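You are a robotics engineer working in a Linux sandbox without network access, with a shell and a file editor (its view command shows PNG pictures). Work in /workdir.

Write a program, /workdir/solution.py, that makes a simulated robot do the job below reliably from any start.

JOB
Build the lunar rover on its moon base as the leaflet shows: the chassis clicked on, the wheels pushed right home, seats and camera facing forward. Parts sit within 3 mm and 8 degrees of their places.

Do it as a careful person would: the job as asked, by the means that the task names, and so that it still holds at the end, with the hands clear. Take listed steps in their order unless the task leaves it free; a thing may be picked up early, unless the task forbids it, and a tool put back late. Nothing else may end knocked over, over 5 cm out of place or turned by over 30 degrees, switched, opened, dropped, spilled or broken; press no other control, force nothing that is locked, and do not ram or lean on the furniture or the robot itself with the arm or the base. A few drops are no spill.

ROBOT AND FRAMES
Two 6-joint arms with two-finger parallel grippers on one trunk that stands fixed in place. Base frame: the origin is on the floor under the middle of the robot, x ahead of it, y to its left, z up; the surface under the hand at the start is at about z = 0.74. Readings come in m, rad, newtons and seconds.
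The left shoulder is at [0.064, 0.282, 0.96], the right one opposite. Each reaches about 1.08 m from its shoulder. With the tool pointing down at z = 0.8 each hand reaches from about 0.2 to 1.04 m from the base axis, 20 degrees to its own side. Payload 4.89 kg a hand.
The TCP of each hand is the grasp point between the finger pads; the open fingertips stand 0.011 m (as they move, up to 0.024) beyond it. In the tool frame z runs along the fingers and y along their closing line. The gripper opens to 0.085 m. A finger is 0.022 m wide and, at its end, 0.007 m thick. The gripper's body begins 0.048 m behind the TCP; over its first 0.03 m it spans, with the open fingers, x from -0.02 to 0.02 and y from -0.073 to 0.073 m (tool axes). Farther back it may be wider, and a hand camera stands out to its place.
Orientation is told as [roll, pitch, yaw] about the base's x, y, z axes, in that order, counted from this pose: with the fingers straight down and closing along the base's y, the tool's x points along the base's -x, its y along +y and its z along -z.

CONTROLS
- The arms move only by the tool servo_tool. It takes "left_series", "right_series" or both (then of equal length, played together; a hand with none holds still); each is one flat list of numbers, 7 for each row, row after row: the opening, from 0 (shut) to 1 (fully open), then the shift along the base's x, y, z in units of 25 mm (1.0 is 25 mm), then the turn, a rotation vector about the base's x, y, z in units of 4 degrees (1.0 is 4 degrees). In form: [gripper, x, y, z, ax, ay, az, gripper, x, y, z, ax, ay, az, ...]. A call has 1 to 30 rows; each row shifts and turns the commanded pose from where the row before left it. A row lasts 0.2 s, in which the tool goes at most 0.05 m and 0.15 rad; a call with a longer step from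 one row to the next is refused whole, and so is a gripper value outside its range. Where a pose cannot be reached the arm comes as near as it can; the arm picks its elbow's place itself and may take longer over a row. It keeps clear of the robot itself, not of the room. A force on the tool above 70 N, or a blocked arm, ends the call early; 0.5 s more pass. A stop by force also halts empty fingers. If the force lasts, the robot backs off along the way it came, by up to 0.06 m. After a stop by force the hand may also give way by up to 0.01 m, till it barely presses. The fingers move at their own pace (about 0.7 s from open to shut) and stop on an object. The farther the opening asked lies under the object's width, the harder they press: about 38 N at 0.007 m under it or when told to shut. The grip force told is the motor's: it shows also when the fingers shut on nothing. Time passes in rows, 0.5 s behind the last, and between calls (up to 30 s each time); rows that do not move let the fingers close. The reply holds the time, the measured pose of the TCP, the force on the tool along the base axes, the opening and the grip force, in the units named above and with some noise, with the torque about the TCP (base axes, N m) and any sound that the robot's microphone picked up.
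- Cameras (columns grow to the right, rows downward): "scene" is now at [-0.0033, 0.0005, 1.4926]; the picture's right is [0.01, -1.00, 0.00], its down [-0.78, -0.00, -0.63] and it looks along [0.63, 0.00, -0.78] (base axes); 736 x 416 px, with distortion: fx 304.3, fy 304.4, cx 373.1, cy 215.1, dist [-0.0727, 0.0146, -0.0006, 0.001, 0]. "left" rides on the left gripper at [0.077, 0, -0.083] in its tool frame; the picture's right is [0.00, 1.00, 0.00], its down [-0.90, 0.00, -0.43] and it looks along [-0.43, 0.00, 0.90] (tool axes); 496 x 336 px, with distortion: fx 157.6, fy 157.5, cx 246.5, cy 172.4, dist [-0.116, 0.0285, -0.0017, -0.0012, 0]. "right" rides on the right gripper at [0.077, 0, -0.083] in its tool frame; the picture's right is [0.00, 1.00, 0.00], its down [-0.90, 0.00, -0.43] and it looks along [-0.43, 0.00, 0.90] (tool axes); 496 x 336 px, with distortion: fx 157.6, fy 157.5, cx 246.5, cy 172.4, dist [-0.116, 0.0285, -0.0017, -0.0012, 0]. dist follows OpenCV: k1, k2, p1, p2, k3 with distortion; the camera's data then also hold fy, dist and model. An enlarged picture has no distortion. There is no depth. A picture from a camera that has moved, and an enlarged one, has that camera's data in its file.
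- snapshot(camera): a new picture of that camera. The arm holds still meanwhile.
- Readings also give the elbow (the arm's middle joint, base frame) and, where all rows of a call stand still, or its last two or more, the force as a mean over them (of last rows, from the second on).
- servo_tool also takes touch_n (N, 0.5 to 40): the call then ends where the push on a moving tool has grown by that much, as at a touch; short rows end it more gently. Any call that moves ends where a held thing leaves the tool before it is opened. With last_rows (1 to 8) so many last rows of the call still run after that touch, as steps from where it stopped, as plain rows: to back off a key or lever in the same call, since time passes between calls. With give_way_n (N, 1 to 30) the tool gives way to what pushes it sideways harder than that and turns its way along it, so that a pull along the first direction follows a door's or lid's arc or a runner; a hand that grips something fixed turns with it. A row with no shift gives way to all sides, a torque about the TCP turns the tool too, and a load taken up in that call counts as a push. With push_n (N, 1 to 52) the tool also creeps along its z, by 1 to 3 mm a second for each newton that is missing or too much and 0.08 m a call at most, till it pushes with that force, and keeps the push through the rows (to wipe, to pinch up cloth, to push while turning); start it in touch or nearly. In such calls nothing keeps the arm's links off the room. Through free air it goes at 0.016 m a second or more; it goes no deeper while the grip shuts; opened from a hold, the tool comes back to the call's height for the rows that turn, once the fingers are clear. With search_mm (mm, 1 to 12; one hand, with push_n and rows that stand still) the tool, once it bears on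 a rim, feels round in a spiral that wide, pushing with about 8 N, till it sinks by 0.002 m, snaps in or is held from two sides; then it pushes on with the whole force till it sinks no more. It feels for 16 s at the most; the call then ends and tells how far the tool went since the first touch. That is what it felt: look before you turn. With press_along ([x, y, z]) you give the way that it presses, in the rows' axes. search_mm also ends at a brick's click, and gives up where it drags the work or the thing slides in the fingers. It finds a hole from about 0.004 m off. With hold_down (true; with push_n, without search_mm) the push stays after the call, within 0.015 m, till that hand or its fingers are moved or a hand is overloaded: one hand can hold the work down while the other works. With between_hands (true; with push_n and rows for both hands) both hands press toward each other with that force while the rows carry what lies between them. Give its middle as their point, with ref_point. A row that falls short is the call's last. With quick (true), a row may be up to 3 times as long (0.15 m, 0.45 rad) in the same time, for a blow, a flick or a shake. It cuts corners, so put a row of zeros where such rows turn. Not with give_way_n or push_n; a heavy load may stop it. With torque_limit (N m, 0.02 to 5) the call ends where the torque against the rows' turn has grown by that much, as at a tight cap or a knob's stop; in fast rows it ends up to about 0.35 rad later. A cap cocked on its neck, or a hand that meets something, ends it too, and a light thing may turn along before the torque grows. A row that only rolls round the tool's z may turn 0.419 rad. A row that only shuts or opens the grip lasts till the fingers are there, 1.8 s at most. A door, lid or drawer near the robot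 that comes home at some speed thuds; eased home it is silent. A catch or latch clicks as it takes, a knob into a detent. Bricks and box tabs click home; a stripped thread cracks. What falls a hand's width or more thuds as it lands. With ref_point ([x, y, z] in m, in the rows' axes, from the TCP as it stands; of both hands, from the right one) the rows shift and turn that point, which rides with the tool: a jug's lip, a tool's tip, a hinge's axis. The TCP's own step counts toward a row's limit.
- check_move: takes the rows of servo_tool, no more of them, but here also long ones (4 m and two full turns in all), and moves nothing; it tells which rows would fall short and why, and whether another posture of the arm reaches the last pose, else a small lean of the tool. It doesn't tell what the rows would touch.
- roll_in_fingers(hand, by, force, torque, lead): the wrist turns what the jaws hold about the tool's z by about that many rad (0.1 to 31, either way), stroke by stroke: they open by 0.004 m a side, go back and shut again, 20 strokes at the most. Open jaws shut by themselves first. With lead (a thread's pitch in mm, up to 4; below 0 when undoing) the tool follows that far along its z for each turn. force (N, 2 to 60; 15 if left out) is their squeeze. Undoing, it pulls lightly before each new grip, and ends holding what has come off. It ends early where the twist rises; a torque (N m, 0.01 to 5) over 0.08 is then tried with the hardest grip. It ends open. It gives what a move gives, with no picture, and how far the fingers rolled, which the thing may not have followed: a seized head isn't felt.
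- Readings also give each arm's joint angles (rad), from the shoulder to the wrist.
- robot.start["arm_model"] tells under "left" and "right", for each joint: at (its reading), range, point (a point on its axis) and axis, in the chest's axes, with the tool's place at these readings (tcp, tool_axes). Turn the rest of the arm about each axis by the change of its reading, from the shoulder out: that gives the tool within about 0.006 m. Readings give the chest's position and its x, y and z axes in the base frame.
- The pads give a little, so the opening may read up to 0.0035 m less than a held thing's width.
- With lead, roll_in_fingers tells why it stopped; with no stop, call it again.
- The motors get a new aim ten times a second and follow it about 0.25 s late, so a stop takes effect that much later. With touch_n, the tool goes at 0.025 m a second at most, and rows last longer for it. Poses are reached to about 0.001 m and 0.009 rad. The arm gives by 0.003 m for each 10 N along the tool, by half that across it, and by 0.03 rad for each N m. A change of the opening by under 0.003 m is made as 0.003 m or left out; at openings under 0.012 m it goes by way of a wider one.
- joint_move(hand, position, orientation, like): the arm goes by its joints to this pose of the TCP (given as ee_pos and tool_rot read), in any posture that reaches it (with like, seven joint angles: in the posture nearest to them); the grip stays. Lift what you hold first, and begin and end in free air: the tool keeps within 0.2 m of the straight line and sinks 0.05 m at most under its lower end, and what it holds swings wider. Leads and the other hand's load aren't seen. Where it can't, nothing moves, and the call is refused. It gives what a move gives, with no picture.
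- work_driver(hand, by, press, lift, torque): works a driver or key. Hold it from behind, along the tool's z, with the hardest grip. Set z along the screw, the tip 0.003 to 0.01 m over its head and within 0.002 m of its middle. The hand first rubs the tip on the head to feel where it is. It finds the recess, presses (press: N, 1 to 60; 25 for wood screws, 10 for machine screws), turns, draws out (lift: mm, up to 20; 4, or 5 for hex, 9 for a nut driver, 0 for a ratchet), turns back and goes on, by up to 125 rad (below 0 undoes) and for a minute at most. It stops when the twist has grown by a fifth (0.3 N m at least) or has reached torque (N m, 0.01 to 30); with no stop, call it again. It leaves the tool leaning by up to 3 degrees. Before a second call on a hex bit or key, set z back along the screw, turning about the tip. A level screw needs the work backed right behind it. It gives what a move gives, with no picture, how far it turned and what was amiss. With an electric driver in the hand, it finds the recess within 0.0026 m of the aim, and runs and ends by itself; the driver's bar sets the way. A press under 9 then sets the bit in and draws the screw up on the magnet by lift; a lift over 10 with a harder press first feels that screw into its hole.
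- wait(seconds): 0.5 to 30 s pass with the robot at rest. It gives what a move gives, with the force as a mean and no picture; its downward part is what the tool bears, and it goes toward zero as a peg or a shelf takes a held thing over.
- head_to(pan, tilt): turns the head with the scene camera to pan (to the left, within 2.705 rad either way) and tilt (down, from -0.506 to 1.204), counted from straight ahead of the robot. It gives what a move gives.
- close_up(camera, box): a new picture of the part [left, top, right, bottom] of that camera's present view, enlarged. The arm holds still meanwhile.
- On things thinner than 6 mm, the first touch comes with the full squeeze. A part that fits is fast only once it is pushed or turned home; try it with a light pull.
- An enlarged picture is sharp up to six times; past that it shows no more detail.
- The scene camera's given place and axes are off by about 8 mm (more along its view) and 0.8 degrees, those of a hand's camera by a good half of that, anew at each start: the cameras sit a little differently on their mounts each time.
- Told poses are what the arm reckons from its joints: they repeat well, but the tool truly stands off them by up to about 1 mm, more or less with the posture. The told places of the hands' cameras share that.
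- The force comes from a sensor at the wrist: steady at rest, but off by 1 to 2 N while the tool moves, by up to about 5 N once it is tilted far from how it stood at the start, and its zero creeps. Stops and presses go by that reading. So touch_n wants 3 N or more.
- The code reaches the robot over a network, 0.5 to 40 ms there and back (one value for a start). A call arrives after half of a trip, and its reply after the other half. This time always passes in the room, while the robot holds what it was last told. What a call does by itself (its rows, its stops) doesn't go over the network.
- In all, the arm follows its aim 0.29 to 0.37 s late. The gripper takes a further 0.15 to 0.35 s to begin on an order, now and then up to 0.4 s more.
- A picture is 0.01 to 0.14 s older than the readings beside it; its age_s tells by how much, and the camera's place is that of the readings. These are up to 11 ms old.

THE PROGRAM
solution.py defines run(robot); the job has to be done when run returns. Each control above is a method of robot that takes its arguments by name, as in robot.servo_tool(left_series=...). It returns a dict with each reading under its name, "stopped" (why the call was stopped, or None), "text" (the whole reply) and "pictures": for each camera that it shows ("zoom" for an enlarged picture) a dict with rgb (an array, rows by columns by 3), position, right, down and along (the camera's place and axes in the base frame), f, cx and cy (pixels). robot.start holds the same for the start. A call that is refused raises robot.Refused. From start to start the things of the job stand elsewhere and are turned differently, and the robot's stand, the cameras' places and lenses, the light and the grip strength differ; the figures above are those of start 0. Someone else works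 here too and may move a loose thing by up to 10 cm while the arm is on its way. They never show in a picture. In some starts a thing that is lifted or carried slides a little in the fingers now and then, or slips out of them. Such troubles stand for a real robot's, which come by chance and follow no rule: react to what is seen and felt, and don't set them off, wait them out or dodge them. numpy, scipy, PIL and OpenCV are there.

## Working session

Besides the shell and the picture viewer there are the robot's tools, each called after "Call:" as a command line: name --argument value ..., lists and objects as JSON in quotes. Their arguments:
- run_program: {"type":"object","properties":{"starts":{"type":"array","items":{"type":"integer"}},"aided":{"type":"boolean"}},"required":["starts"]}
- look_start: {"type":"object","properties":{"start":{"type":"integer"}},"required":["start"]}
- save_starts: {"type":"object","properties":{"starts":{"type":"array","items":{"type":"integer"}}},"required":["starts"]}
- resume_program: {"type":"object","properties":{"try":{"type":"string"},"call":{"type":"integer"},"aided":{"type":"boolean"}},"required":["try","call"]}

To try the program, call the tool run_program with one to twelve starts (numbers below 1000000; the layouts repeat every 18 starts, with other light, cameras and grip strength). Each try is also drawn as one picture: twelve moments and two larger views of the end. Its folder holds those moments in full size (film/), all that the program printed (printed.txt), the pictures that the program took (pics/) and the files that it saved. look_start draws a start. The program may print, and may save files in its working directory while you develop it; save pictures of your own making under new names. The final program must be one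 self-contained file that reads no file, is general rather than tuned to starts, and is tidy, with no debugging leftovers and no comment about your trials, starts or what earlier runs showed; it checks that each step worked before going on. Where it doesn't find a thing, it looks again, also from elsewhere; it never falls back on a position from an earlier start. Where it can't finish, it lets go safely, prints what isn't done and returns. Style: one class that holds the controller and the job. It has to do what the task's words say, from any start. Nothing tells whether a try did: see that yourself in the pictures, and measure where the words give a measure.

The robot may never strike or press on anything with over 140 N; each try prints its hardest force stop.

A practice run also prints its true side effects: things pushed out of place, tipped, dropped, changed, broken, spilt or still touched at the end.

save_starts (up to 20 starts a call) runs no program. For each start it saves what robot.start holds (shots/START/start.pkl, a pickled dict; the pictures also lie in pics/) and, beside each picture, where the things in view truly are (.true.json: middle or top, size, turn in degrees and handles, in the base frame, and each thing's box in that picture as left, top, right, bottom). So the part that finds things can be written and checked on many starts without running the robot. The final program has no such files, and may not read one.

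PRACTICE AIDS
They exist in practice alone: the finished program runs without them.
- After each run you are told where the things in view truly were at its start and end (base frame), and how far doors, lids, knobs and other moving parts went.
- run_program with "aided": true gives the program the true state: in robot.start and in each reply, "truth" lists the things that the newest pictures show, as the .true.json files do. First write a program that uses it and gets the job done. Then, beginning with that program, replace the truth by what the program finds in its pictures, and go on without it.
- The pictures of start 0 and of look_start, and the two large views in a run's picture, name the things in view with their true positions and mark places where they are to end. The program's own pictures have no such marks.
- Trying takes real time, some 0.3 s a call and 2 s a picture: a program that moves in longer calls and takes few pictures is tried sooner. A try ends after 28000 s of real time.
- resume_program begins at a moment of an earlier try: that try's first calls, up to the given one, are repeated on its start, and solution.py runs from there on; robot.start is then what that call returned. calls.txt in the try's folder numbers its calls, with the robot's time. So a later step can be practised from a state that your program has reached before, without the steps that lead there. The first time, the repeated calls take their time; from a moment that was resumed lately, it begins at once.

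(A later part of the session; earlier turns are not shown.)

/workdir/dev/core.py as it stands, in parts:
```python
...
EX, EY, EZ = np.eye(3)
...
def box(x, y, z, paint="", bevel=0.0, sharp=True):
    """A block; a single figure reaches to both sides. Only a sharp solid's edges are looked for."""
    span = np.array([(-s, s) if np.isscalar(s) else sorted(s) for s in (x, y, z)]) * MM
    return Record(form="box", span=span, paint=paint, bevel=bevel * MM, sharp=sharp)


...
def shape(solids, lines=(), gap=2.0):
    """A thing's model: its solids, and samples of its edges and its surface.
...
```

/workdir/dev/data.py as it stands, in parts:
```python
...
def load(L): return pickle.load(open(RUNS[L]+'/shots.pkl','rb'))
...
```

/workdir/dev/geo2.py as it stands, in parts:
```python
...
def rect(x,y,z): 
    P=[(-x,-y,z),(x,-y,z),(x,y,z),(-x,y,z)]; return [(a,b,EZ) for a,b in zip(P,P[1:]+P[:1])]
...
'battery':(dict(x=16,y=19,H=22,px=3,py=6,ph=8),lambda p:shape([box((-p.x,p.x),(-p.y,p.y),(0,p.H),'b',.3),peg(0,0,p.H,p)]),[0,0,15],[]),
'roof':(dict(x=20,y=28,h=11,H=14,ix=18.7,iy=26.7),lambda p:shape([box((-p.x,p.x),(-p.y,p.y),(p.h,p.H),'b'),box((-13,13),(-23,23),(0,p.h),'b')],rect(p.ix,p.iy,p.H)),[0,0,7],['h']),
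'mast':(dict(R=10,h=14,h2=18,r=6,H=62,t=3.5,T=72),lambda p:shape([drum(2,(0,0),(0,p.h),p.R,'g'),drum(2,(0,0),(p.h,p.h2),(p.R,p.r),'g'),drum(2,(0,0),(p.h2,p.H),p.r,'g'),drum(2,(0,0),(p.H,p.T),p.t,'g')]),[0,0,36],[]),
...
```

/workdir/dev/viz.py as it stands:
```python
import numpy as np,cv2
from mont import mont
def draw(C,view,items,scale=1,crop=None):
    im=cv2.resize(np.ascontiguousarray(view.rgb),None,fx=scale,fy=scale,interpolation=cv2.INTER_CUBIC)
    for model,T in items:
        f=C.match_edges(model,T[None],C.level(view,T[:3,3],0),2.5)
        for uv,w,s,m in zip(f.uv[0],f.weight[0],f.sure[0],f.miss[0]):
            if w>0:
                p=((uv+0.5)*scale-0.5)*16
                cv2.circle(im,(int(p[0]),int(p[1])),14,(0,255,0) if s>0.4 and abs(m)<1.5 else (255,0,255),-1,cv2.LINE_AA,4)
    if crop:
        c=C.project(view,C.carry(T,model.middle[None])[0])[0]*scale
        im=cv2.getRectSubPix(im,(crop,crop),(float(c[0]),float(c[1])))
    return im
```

View /tmp/m.png

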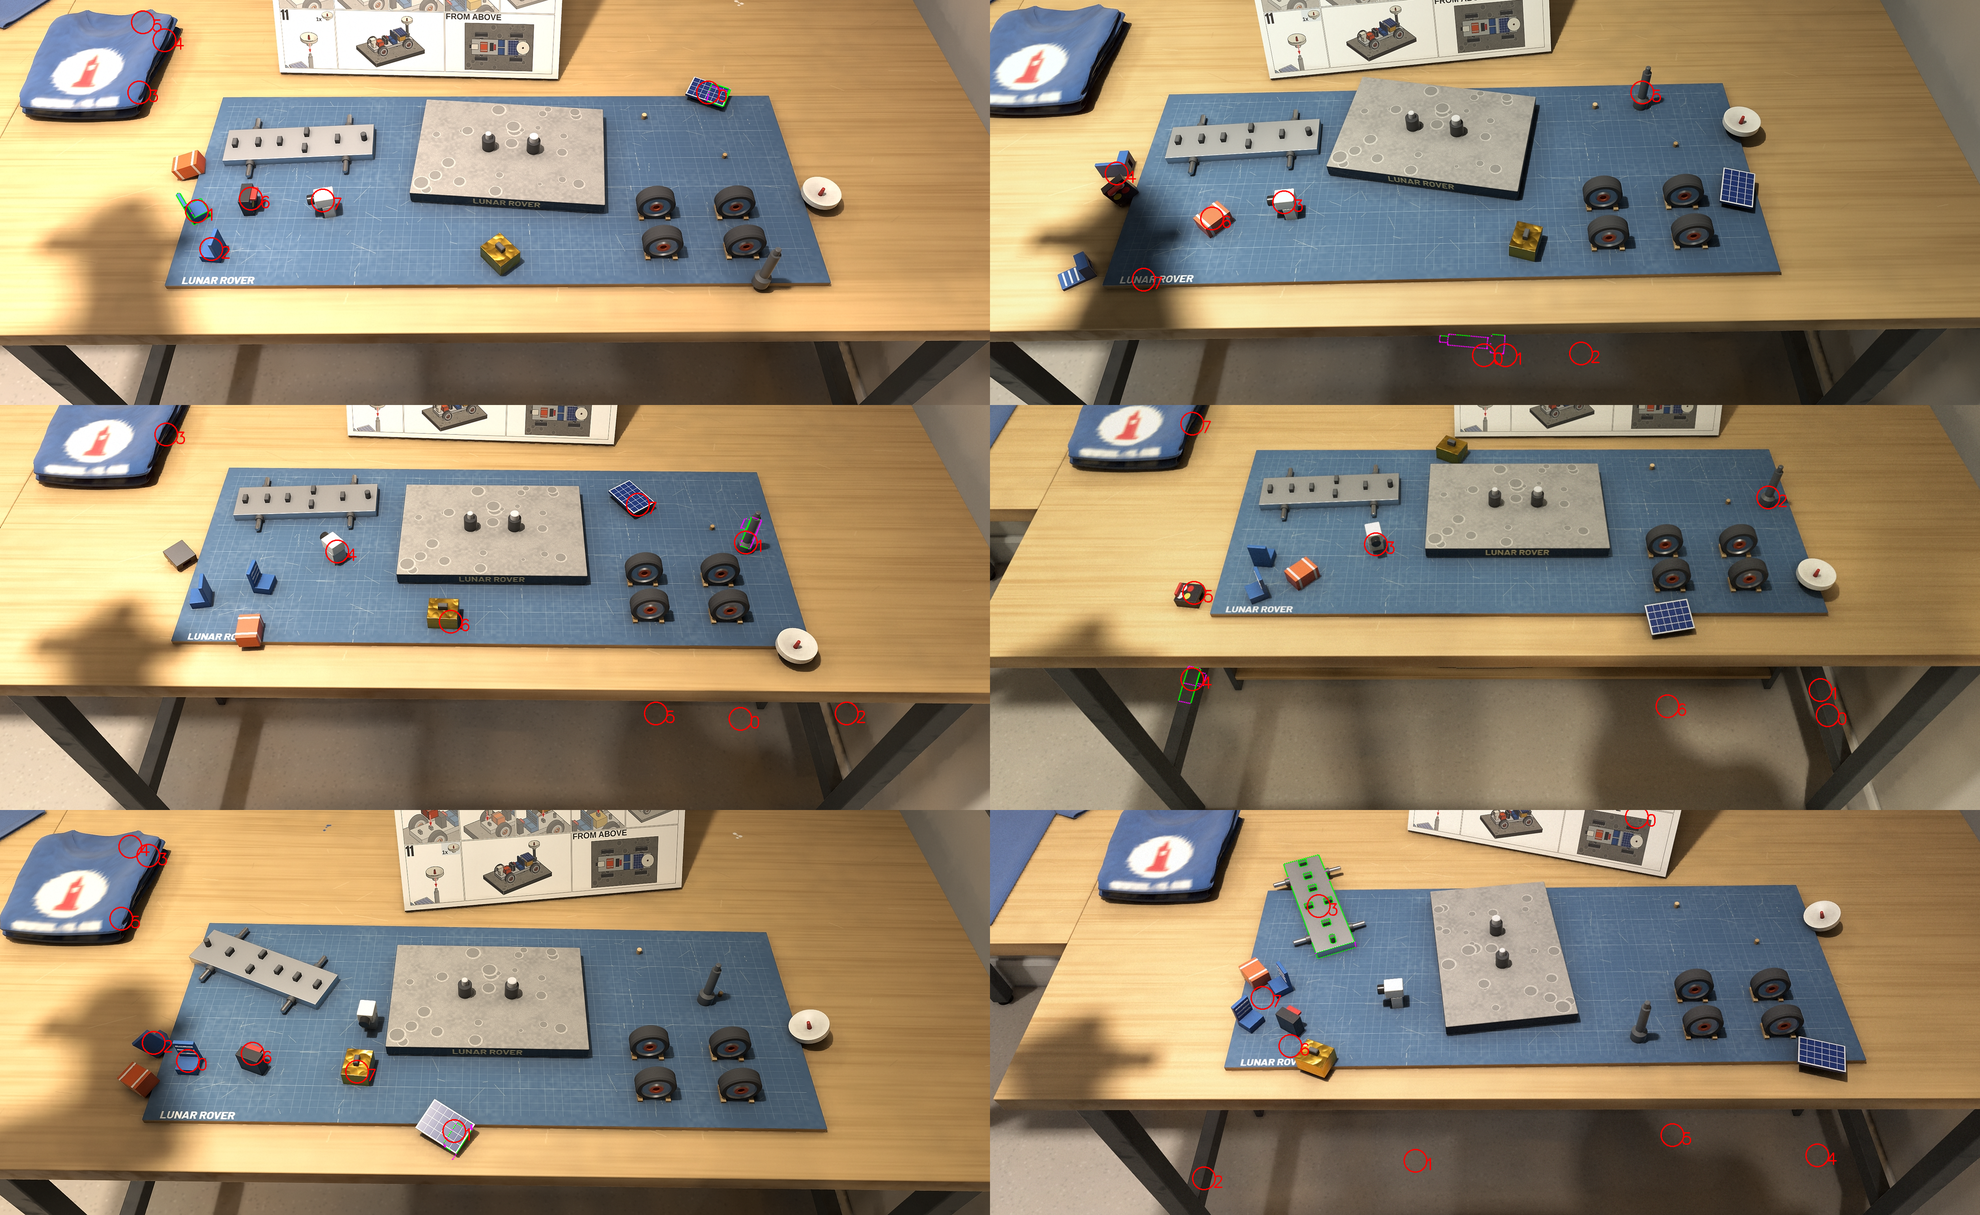

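```bash
cd /workdir/dev; python3 - <<'E'
s=open('geo2.py').read()
s=s.replace("rect(p.ix,p.iy,p.H)),[0,0,7],['h'])","rect(p.ix,p.iy,p.H)+[((i*p.gx+e*p.e,-26,p.H),(i*p.gx+e*p.e,26,p.H),EZ) for i in(-1,0,1) for e in(-1,1)]+[((-18,i*p.gy+e*p.e,p.H),(18,i*p.gy+e*p.e,p.H),EZ) for i in(-2,-1,0,1,2) for e in(-1,1)]),[0,0,7],['h'])")
s=s.replace("h=11,H=14,ix=18.7,iy=26.7),lambda p:shape([box((-p.x,p.x),(-p.y,p.y),(p.h,p.H),'b'),box((-13,13),(-23,23),(0,p.h),'b')]","h=11,H=14.2,ix=18.4,iy=26.4,gx=9.7,gy=9.1,e=.55),lambda p:shape([box((-p.x,p.x),(-p.y,p.y),(p.H-.5,p.H),'b'),box(p.x,p.y,(0,p.H-.5),'b',sharp=False)]")
open('geo2.py','w').write(s)
E
python3 geo2.py roof; python3 - <<'E'
import pickle,numpy as np
np.set_printoptions(precision=4,suppress=True)
s=pickle.load(open('/workdir/shots/0/start.pkl','rb'))
for h in('left','right'):
    a=s['arm_model'][h]
    print(h,{k:v for k,v in a.items() if k!='joints'} if isinstance(a,dict) else type(a))
    for j in a.get('joints',[]): print('  ',j)
print([k for k in s])
E
```

```text
roof 15 {'x': 20.1, 'y': 28.1, 'h': 11.0, 'H': 14.6, 'ix': 18.4, 'iy': 26.3, 'gx': 9.5, 'gy': 8.9, 'e': 0.6} 
  sup [0.85 0.89 0.88 0.88 0.87 0.88 0.88 0.85 0.88 0.88 0.87 0.86 0.84 0.88 0.88] shift rms [0.21 0.13 0.12]
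left {'at': [-0.03264, 0.16703, 0.0, 1.73206, 1.89997, 1.57045, -0.03176], 'range': [[-2.96706, 2.96706], [-1.65806, 1.95477], [0.0, 0.0], [0.03491, 2.86234], [-1.15192, 4.76475], [-2.96706, 2.96706], [-3.05433, 3.05433]], 'point': [[0.06, 0.42, 0.0], [0.0645, 0.2821, 0.0], [0.0645, 0.2821, 0.0], [0.1308, 0.4153, 0.4191], [0.5017, 0.4274, 0.2927], [0.5058, 0.3005, 0.2927], [0.6059, 0.3037, 0.1928]], 'axis': [[0.0, 0.0, -1.0], [-0.0326, 0.9995, 0.0], [0.0, 0.0, 0.0], [-0.0326, 0.9995, 0.0], [0.0326, -0.9995, 0.0], [0.9995, 0.0326, 0.0008], [-0.0008, 0.0004, 1.0]], 'slides': [False, False, False, False, False, False, False], 'tcp': [0.606, 0.3036, 0.0507], 'tool_axes': [[-1.0, -0.0008, -0.0008], [-0.0008, 1.0, -0.0004], [0.0008, -0.0004, -1.0]]}
right {'at': [-0.07854, 0.33458, 0.0, 1.55439, 1.88949, 1.57149, -0.07906], 'range': [[-2.96706, 2.96706], [-1.65806, 1.95477], [0.0, 0.0], [0.03491, 2.86234], [-1.15192, 4.76475], [-2.96706, 2.96706], [-3.05433, 3.05433]], 'point': [[0.06, -0.42, 0.0], [0.0708, -0.2824, 0.0], [0.0708, -0.2824, 0.0], [0.1997, -0.424, 0.4014], [0.5709, -0.4532, 0.2788], [0.5808, -0.3266, 0.2788], [0.6805, -0.3345, 0.1788]], 'axis': [[0.0, 0.0, 1.0], [0.0784, 0.9969, 0.0], [0.0, 0.0, 0.0], [0.0784, 0.9969, 0.0], [-0.0784, -0.9969, 0.0], [-0.9969, 0.0784, -0.0004], [0.0003, -0.0008, -1.0]], 'slides': [False, False, False, False, False, False, False], 'tcp': [0.6806, -0.3346, 0.0368], 'tool_axes': [[-1.0, -0.0005, -0.0003], [-0.0005, 1.0, -0.0008], [0.0003, -0.0008, -1.0]]}
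['stopped', 'text', 't', 'left_ee_pos', 'left_tool_rot', 'left_ft_force', 'left_ft_torque', 'left_width', 'left_finger_force', 'left_joint angles', 'left_elbow', 'right_ee_pos', 'right_tool_rot', 'right_ft_force', 'right_ft_torque', 'right_width', 'right_finger_force', 'right_joint angles', 'right_elbow', 'chest position', 'chest axes', 'head pan, tilt', 'pictures', 'arm_model']
```

```bash
cd /workdir && ls -la . dev && wc -l dev/*.py
```

```text
.:
total 40
drwxr-xr-x  7 agent agent 4096 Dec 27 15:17 .
drwxr-xr-x 22 root  root  4096 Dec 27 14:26 ..
drwxr-xr-x  2 agent agent 4096 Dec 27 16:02 dev
drwxr-xr-x  2 agent agent 4096 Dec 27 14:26 pics
drwxr-xr-x 30 agent agent 4096 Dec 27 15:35 runs
drwxr-xr-x 32 agent agent 4096 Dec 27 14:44 shots
-rw-r--r--  1 agent agent 6717 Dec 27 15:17 solution.py
drwxr-xr-x  3 agent agent 4096 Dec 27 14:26 start0

dev:
total 112
drwxr-xr-x 2 agent agent  4096 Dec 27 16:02 .
drwxr-xr-x 7 agent agent  4096 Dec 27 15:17 ..
-rw-r--r-- 1 agent agent  3408 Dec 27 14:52 ba.py
-rw-r--r-- 1 agent agent   967 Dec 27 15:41 calib0.py
-rw-r--r-- 1 agent agent  1700 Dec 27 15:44 col.py
-rw-r--r-- 1 agent agent  1448 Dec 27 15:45 col2.py
-rw-r--r-- 1 agent agent  6717 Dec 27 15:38 collect1.py
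-rw-r--r-- 1 agent agent 19375 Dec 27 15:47 core.py
-rw-r--r-- 1 agent agent   591 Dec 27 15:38 data.py
-rw-r--r-- 1 agent agent  7982 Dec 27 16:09 find.py
-rw-r--r-- 1 agent agent  5011 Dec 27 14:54 geo.py
-rw-r--r-- 1 agent agent  6174 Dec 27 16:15 geo2.py
-rw-r--r-- 1 agent agent  3577 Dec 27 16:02 models.py
-rw-r--r-- 1 agent agent   609 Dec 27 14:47 mont.py
-rw-r--r-- 1 agent agent   792 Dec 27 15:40 t1.py
-rw-r--r-- 1 agent agent  3129 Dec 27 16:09 t2.py
-rw-r--r-- 1 agent agent   701 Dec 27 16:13 t3.py
-rw-r--r-- 1 agent agent   705 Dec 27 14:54 viz.py
-rw-r--r-- 1 agent agent  5450 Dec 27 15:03 xlib.py
   53 dev/ba.py
   15 dev/calib0.py
   26 dev/col.py
   28 dev/col2.py
  122 dev/collect1.py
  396 dev/core.py
    6 dev/data.py
  146 dev/find.py
   52 dev/geo.py
   63 dev/geo2.py
   64 dev/models.py
   12 dev/mont.py
   12 dev/t1.py
   42 dev/t2.py
   11 dev/t3.py
   14 dev/viz.py
   97 dev/xlib.py
 1159 total
```

```bash
cd /workdir && cat dev/core.py
```

```text
import itertools
from types import SimpleNamespace as Record

import cv2
import numpy as np
from scipy.spatial.transform import Rotation

MM = 0.001
EX, EY, EZ = np.eye(3)


# ---------------------------------------------------------------- poses

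def unit(v):
    return v / (np.linalg.norm(v, axis=-1, keepdims=True) + 1e-12)


def turn(vector):
    return Rotation.from_rotvec(vector).as_matrix()


def pose(rot=np.eye(3), at=(0, 0, 0)):
    rot, at = np.asarray(rot, float), np.asarray(at, float)
    out = np.zeros(np.broadcast_shapes(rot.shape[:-2], at.shape[:-1]) + (4, 4))
    out[..., :3, :3], out[..., :3, 3], out[..., 3, 3] = rot, at, 1
    return out


def shift(*at):
    return pose(at=at if len(at) == 3 else at[0])


def inv(p):
    return np.linalg.inv(p)


def carry(p, points):
    """The points, given in the frame of the pose(s) p, in the outer frame."""
    return points @ np.swapaxes(p[..., :3, :3], -1, -2) + p[..., None, :3, 3]


def angle(a, b):
    return np.degrees(np.arccos(np.clip(np.sum(unit(a) * unit(b), -1), -1, 1)))


# ---------------------------------------------------------------- shapes (given in mm)

def box(x, y, z, paint="", bevel=0.0, sharp=True):
    """A block; a single figure reaches to both sides. Only a sharp solid's edges are looked for."""
    span = np.array([(-s, s) if np.isscalar(s) else sorted(s) for s in (x, y, z)]) * MM
    return Record(form="box", span=span, paint=paint, bevel=bevel * MM, sharp=sharp)


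def drum(axis, centre, span, radius, paint="", sharp=True):
    """A cylinder or cone along an axis; centre holds its other two coordinates."""
    foot = np.insert(np.array(centre, float), axis, 0) * MM
    return Record(form="drum", axis=axis, foot=foot, span=np.array(span) * MM,
                  radius=np.resize(radius, 2) * MM, paint=paint, sharp=sharp)


def border(polygon, normal):
    """The printed lines round a polygon on a face with this normal."""
    return [(a, b, normal) for a, b in zip(polygon, np.roll(polygon, -1, 0))]


def frame(x, y, z, normal):
    return border([(-x, -y, z), (x, -y, z), (x, y, z), (-x, y, z)], normal)


def circle(z, radius):
    t = np.linspace(0, 2 * np.pi, round(2 * radius), endpoint=False)
    radius /= np.cos(t[1] / 2)
    return border(np.c_[radius * np.cos(t), radius * np.sin(t), np.full_like(t, z)], EZ if z > 0 else -EZ)


def steps(a, b, gap):
    """The middles of the equal pieces, about gap long, of the way from a to b."""
    count = max(1, round(np.linalg.norm(np.subtract(b, a)) / gap))
    return a + np.multiply.outer((np.arange(count) + 0.5) / count, np.subtract(b, a))


def ring(solid, count):
    """Radial and tangent directions round a drum."""
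    u, v = np.roll(np.eye(3), -solid.axis - 1, 0)[:2]
    t = (np.arange(count)[:, None] + 0.5) * 2 * np.pi / count
    return u * np.cos(t) + v * np.sin(t), v * np.cos(t) - u * np.sin(t)


def planes(solid):
    """Outward normals and offsets of the planes that bound a solid."""
    if solid.form == "box":
        return np.r_[-np.eye(3), np.eye(3)], np.r_[-solid.span[:, 0], solid.span[:, 1]]
    along, radial = np.eye(3)[solid.axis], ring(solid, 12)[0]
    side = unit(radial - along * np.diff(solid.radius) / np.diff(solid.span))
    rim = solid.foot + along * solid.span[0] + radial * solid.radius[0]
    return np.r_[side, [-along, along]], np.r_[np.sum(side * rim, 1), -solid.span[0], solid.span[1]]


def corners(solid):
    if solid.form == "box":
        return np.array(list(itertools.product(*solid.span)))
    along, radial = np.eye(3)[solid.axis], ring(solid, 12)[0]
    return np.concatenate([solid.foot + along * h + radial * r for h, r in zip(solid.span, solid.radius)])


def solid_edges(solid, gap):
    """Rows of: point, tangent, the two faces' normals, rounding radius, side (for a drum's limbs)."""
    if solid.form == "box":
        inner = solid.span + [solid.bevel, -solid.bevel]
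        for k, i, j in itertools.product(range(3), (0, 1), (0, 1)):
            a, b = (k + 1) % 3, (k + 2) % 3
            ends = np.zeros((2, 3))
            ends[:, k], ends[:, a], ends[:, b] = inner[k], inner[a, i], inner[b, j]
            for p in steps(*ends, gap):
                yield *p, *np.eye(3)[k], *np.eye(3)[a] * (2 * i - 1), *np.eye(3)[b] * (2 * j - 1), solid.bevel, 0
        return
    along = np.eye(3)[solid.axis]
    slope = (np.diff(solid.radius) / np.diff(solid.span))[0]
    for i in (0, 1):
        for radial, tangent in zip(*ring(solid, max(8, round(2 * np.pi * solid.radius[i] / gap)))):
            p = solid.foot + along * solid.span[i] + radial * solid.radius[i]
            yield *p, *tangent, *along * (2 * i - 1), *unit(radial - along * slope), 0, 0
    if abs(slope) < 0.3:
        for h, side in itertools.product(steps(*solid.span, gap), (-1, 1)):
            yield *(solid.foot + along * h), *along, *np.zeros(6), np.interp(h, solid.span, solid.radius), side


def solid_skin(solid, gap):
    """Rows of: a point of the surface, its normal."""
    if solid.form == "box":
        for k, i in itertools.product(range(3), (0, 1)):
            grid = [solid.span[a, i:i + 1] if a == k else steps(*solid.span[a], gap) for a in range(3)]
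            for p in itertools.product(*grid):
                yield *p, *np.eye(3)[k] * (2 * i - 1)
        return
    along = np.eye(3)[solid.axis]
    slope = (np.diff(solid.radius) / np.diff(solid.span))[0]
    rings = [(h, np.interp(h, solid.span, solid.radius), None) for h in steps(*solid.span, gap / np.hypot(1, slope))]
    rings += [(solid.span[i], r, along * (2 * i - 1)) for i in (0, 1) for r in steps(0, solid.radius[i], gap)]
    for h, r, normal in rings:
        for radial in ring(solid, max(3, round(2 * np.pi * r / gap)))[0]:
            yield *(solid.foot + along * h + radial * r), *(unit(radial - along * slope) if normal is None else normal)


def inside(hulls, points, margin=0.0):
    return np.any([(points @ n.T < d + margin).all(-1) for n, d in hulls], 0)


def shape(solids, lines=(), gap=2.0):
    """A thing's model: its solids, and samples of its edges and its surface.

    lines are printed borders: (start, end, the face's normal).
    """
    gap *= MM
    hulls = [planes(s) for s in solids]
    edges, owner, skin, paint = [], [], [], []
    for k, solid in enumerate(solids):
        others = [h for h in hulls if h is not hulls[k]] or [(np.zeros((1, 3)), np.full(1, -1.0))]
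        rows = np.array(list(solid_edges(solid, gap)))
        corner = rows[:, :3] + (rows[:, 6:9] + rows[:, 9:12]) * rows[:, 12:13]
        first, second = rows[:, 6:9] * 0.3 * MM, rows[:, 9:12] * 0.3 * MM
        a, b, both = (inside(others, corner + d) for d in (first - second, second - first, first + second))
        rows = rows[((rows[:, 13] != 0) | ~((a & b) | ((a | b) & ~both))) & solid.sharp]
        edges += list(rows)
        owner += [k] * len(rows)
        rows = np.array(list(solid_skin(solid, 2 * gap)))
        rows = rows[~inside(others, rows[:, :3] + rows[:, 3:] * 0.3 * MM)]
        skin += list(rows)
        paint += [solid.paint] * len(rows)
    for start, end, normal in lines:
        for p in steps(np.multiply(start, MM), np.multiply(end, MM), gap):
            edges.append((*p, *unit(np.subtract(end, start)), *normal, *normal, 0, 0))
            owner.append(-1)
    edges, skin = np.array(edges), np.array(skin)
    points = np.r_[skin[:, :3], edges[edges[:, 13] == 0, :3]]
    middle = (points.min(0) + points.max(0)) / 2
    return Record(solids=solids, hulls=hulls, point=edges[:, :3], tangent=edges[:, 3:6], face_a=edges[:, 6:9],
                  face_b=edges[:, 9:12], rounding=edges[:, 12], limb=edges[:, 13], owner=np.array(owner),
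                  skin=skin[:, :3], skin_normal=skin[:, 3:], skin_paint=np.array(paint), points=points,
                  middle=middle, size=np.linalg.norm(points - middle, axis=1).mean(), grain=0.55 * gap)


def thing(solids, lines=(), gap=2.0, **facts):
    """A model with a rougher one for searching, and other facts about the thing."""
    return Record(**vars(shape(solids, lines, gap)), rough=shape(solids, lines, 2 * gap), **facts)


def shaded(hulls, points, eye, margin, owner=None):
    """Which points have one of the solids, grown by margin, between them and the eye."""
    hidden = np.zeros(points.shape[:-1], bool)
    for k, (normal, offset) in enumerate(hulls):
        here = points @ normal.T - (offset + margin)
        there = eye @ normal.T - (offset + margin)
        t = here / (here - there + 1e-12)
        enter = np.where(here > 0, np.where(there > 0, 2, t), 0).max(-1)
        leave = np.where(there > 0, t, 1).min(-1)
        hidden = hidden | (enter < leave) & (True if owner is None else owner != k)
    return hidden


def outline(model, eye):
    """The edge samples as seen from the eye(s) (model's frame): their places, and weights (0: unseen)."""
    eye = eye[..., None, :]
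    sight = unit(eye - model.point)
    a, b = np.sum(model.face_a * sight, -1), np.sum(model.face_b * sight, -1)
    middle = unit(model.face_a + model.face_b)
    side = unit(np.cross(model.tangent, sight))
    side *= np.where(model.limb != 0, model.limb, np.sign(np.sum(side * middle, -1)))[..., None]
    contour = a * b <= 0
    points = model.point + model.rounding[:, None] * np.where(contour[..., None], side, middle)
    crease = 0.5 * np.clip((np.minimum(a, b) - 0.08) / 0.15, 0, 1)
    weight = np.where(contour, 1.0, crease) * np.sqrt(1.001 - np.sum(model.tangent * sight, -1) ** 2)
    return points, weight * ~shaded(model.hulls, points, eye, -0.25 * MM, model.owner)


# ---------------------------------------------------------------- pictures

def as_view(picture, mount=np.eye(4)):
    """An undistorted picture with its camera's pose, as told and as corrected by the mount."""
    u, _, vt = np.linalg.svd(np.array([picture[k] for k in ("right", "down", "along")], float).T)
    told = pose(u @ vt, picture["position"])
    return Record(rgb=picture["rgb"], f=picture["f"], centre=np.array([picture["cx"], picture["cy"]]),
                  told=told, camera=told @ mount, levels={}, screens=[])


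def project(view, points):
    q = (points - view.camera[:3, 3]) @ view.camera[:3, :3]
    return q[..., :2] / np.maximum(q[..., 2:], 0.01) * view.f + view.centre, q


def sample(image, uv):
    flat = uv.reshape(-1, 2).astype(np.float32)
    rows = np.resize(flat, (-(-len(flat) // 1024), 1024, 2))
    out = cv2.remap(image, rows, None, cv2.INTER_LINEAR).reshape((-1,) + image.shape[2:])
    return out[:len(flat)].reshape(uv.shape[:-1] + image.shape[2:])


def level(view, point, grain):
    """The view at about this many metres to a pixel at the point, with its gradients' tensor."""
    native = project(view, point)[1][2] / view.f
    scale = 2 ** (max(0, round(2 * np.log2(max(grain / native, 0.1)))) / 2)
    if scale not in view.levels:
        image = view.rgb.astype(np.float32)
        if scale > 1:
            image = cv2.resize(image, None, fx=1 / scale, fy=1 / scale, interpolation=cv2.INTER_AREA)
        smooth = cv2.GaussianBlur(image, (0, 0), 0.9 if scale == 1 else 0.6)
        gx, gy = (cv2.Scharr(smooth, cv2.CV_32F, dx, 1 - dx) / 32 for dx in (1, 0))
        tensor = np.dstack([(gx * gx).mean(2), (gx * gy).mean(2), (gy * gy).mean(2), smooth.mean(2)])
        view.levels[scale] = Record(image=image, tensor=tensor, f=view.f / scale,
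                                    centre=(view.centre + 0.5) / scale - 0.5, stack=[])
    return Record(**vars(view.levels[scale]), camera=view.camera, screens=view.screens)


def edge_strength(tensor, normal):
    """The gradient across an edge with this normal, and how surely (0 to 1) such an edge is there."""
    nx, ny = normal[..., 0], normal[..., 1]
    across = np.maximum(tensor[..., 0] * nx * nx + 2 * tensor[..., 1] * nx * ny + tensor[..., 2] * ny * ny, 0)
    aligned = across / (tensor[..., 0] + tensor[..., 2] + 1e-3)
    floor = (0.9 + 0.018 * tensor[..., 3]) ** 2
    return np.sqrt(across), across / (across + floor) * aligned ** 4


def in_picture(view, uv):
    return ((uv > 3) & (uv < np.array(view.tensor.shape[1::-1]) - 4)).all(-1)


def unscreened(view, points):
    """Which of the points no other known thing hides."""
    free = np.ones(points.shape[:-1], bool)
    for model, at in view.screens:
        back = inv(at)
        free &= ~shaded(model.hulls, carry(back, points), carry(back, view.camera[None, :3, 3]), 1.2 * MM)
    return free


def edge_pixels(model, poses, points, view):
    """The edge samples' pixels, their places in the camera's frame, and the edges' normals in the picture."""
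    uv, q = project(view, points)
    tangent = model.tangent @ np.swapaxes(poses[:, :3, :3], 1, 2) @ view.camera[:3, :3]
    along = unit(tangent[..., :2] * q[..., 2:] - q[..., :2] * tangent[..., 2:])
    return uv, q, np.stack([-along[..., 1], along[..., 0]], -1)


def match_edges(model, poses, view, reach):
    """For the model at each pose, looks for the picture's edges within reach pixels of its own.

    Gives for each sample: the miss (pixels), how sure it is, the sample's weight, its place, and
    the miss's gradient by that place.
    """
    eye = view.camera[:3, 3]
    points, weight = outline(model, carry(inv(poses), eye[None])[:, 0])
    points = carry(poses, points)
    uv, q, normal = edge_pixels(model, poses, points, view)
    weight = weight * in_picture(view, uv) * unscreened(view, points)
    seen = weight > 0
    offsets = np.arange(-np.ceil(reach) - 1, np.ceil(reach) + 2)
    miss, sure = np.zeros(weight.shape), np.zeros(weight.shape)
    if seen.any():
        n = normal[seen][:, None]
        slope, strength = edge_strength(sample(view.tensor, uv[seen][:, None] + offsets[:, None] * n), n)
        before, here, after = slope[:, :-2], slope[:, 1:-1], slope[:, 2:]
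        peak = (here >= before) & (here > after)
        where = offsets[1:-1] + peak * 0.5 * (after - before) / np.maximum(2 * here - before - after, 1e-6)
        strength = strength[:, 1:-1] * peak
        liking = strength * np.sqrt(here / (here.max(1, keepdims=True) + 1e-6)) * np.exp(-(where / reach) ** 2)
        best = np.arange(len(here)), liking.argmax(1)
        miss[seen], sure[seen] = where[best], strength[best]
    inward = -np.sum(normal * q[..., :2], -1, keepdims=True) / q[..., 2:]
    gradient = np.concatenate([normal, inward], -1) * (view.f / q[..., 2:]) @ view.camera[:3, :3].T
    return Record(miss=miss, sure=sure, weight=weight, points=points, gradient=gradient, uv=uv)


def trust(found, reach):
    return found.weight * found.sure / (1 + (found.miss / (0.35 * reach)) ** 2) ** 2


def fit(model, poses, views, grains, free=np.ones(6), rounds=3):
    """Draws each pose onto the edges in the views, from coarse to fine grain (m to a pixel).

    free weighs how freely it may shift along and turn about x, y and z.
    """
    poses = np.array(poses, float).reshape(-1, 4, 4)
    damping = np.diag(np.r_[1, 1, 1, [model.size ** 2] * 3] / np.maximum(free, 1e-9))
    for grain in grains:
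        levels = [level(v, carry(poses, model.middle[None]).mean((0, 1)), grain) for v in views]
        for reach in np.geomspace(5, 2.5, rounds):
            pivot = carry(poses, model.middle[None])
            found = [match_edges(model, poses, v, reach) for v in levels]
            f = Record(**{k: np.concatenate([getattr(m, k) for m in found], 1) for k in vars(found[0])})
            rows = np.concatenate([f.gradient, np.cross(f.points - pivot, f.gradient)], -1)
            stiffness = 0.05 * np.mean(f.gradient ** 2) * damping
            step, miss = np.zeros((len(poses), 6, 1)), f.miss
            for spread in (2.0, 1.0, 1.0):
                weighted = np.swapaxes(rows * trust(f, reach * spread)[..., None], 1, 2)
                step = np.linalg.solve(weighted @ rows + stiffness, weighted @ miss[..., None])
                f.miss = miss - (rows @ step)[..., 0]
            poses = shift(pivot[:, 0] + step[:, :3, 0]) @ pose(turn(step[:, 3:, 0])) @ shift(-pivot[:, 0]) @ poses
    return poses


def support(model, poses, views, grain):
    """For each pose, the share of its visible edges that the views show in their place."""
    poses = np.reshape(poses, (-1, 4, 4))
    hits = total = 0
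    for view in views:
        f = match_edges(model, poses, level(view, carry(poses, model.middle[None]).mean((0, 1)), grain), 2.0)
        hits = hits + np.sum(f.weight * np.minimum(1, 1.3 * f.sure) * np.exp(-(f.miss / 1.3) ** 2), 1)
        total = total + f.weight.sum(1)
    return hits / (total + 1)


def mosaic(pictures):
    """One view from overlapping enlargements that one camera took from one place."""
    f = np.median([p["f"] for p in pictures])
    corners = np.array([(np.array([(0, 0), p["rgb"].shape[1::-1]]) - (p["cx"], p["cy"])) * f / p["f"]
                        for p in pictures])
    centre = -corners[:, 0].min(0)
    size = tuple(int(n) for n in corners[:, 1].max(0) + centre)
    total, weights = np.zeros(size[::-1] + (3,), np.float32), np.zeros(size[::-1] + (1,), np.float32)
    for p in pictures:
        k = f / p["f"]
        warp = np.array([[k, 0, centre[0] - k * p["cx"]], [0, k, centre[1] - k * p["cy"]]])
        ramps = [np.minimum(np.arange(n), np.arange(n)[::-1]) ** 2 for n in p["rgb"].shape[:2]]
        weight = cv2.warpAffine(np.outer(*ramps).astype(np.float32), warp, size)[..., None]
        total += cv2.warpAffine(p["rgb"], warp, size, flags=cv2.INTER_CUBIC, borderMode=cv2.BORDER_REPLICATE) * weight
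        weights += weight
    rgb = np.round(total / np.maximum(weights, 1e-6)).astype(np.uint8)
    return dict(pictures[0], rgb=rgb, f=f, cx=centre[0], cy=centre[1])


def calibrate(views, things, grains, doubt):
    """Finds how the views' camera sits on its mount, together with the things' poses.

    things holds (model, pose, free); doubt is the mount's expected error (3 shifts, 3 turns).
    The views are corrected in place; gives the mount and the poses.
    """
    mount, poses = inv(views[0].told) @ views[0].camera, [at for _, at, _ in things]
    for grain, reach in itertools.product(grains, (5, 3.5, 2.5)):
        count = 6 + 6 * len(things)
        stiff, pull = np.zeros((count, count)), np.zeros(count)
        for view, (k, (model, _, free)) in itertools.product(views, enumerate(things)):
            f = match_edges(model, poses[k][None], level(view, poses[k][:3, 3], grain), reach)
            gradient, points, axes = f.gradient[0], f.points[0], view.camera[:3, :3]
            rows = np.zeros((len(points), count))
            rows[:, :6] = -np.c_[gradient @ axes, np.cross(points - view.camera[:3, 3], gradient) @ axes]
            rows[:, 6 * k + 6:6 * k + 12] = np.c_[gradient, np.cross(points - poses[k][:3, 3], gradient)] * free
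            weighted = rows.T * trust(f, 1.5 * reach)[0] / 4
            stiff, pull = stiff + weighted @ rows, pull + weighted @ f.miss[0]
        prior = 1 / np.square(doubt)
        pull[:6] -= prior * np.r_[mount[:3, 3], Rotation.from_matrix(mount[:3, :3]).as_rotvec()]
        step = np.linalg.solve(stiff + np.diag(np.r_[prior, np.full(count - 6, 1e3)]), pull).reshape(-1, 6)
        mount = mount @ pose(turn(step[0, 3:]), step[0, :3])
        poses = [pose(turn(s[3:]) @ at[:3, :3], at[:3, 3] + s[:3]) for s, at in zip(step[1:], poses)]
        for view in views:
            view.camera = view.told @ mount
    return mount, poses
```

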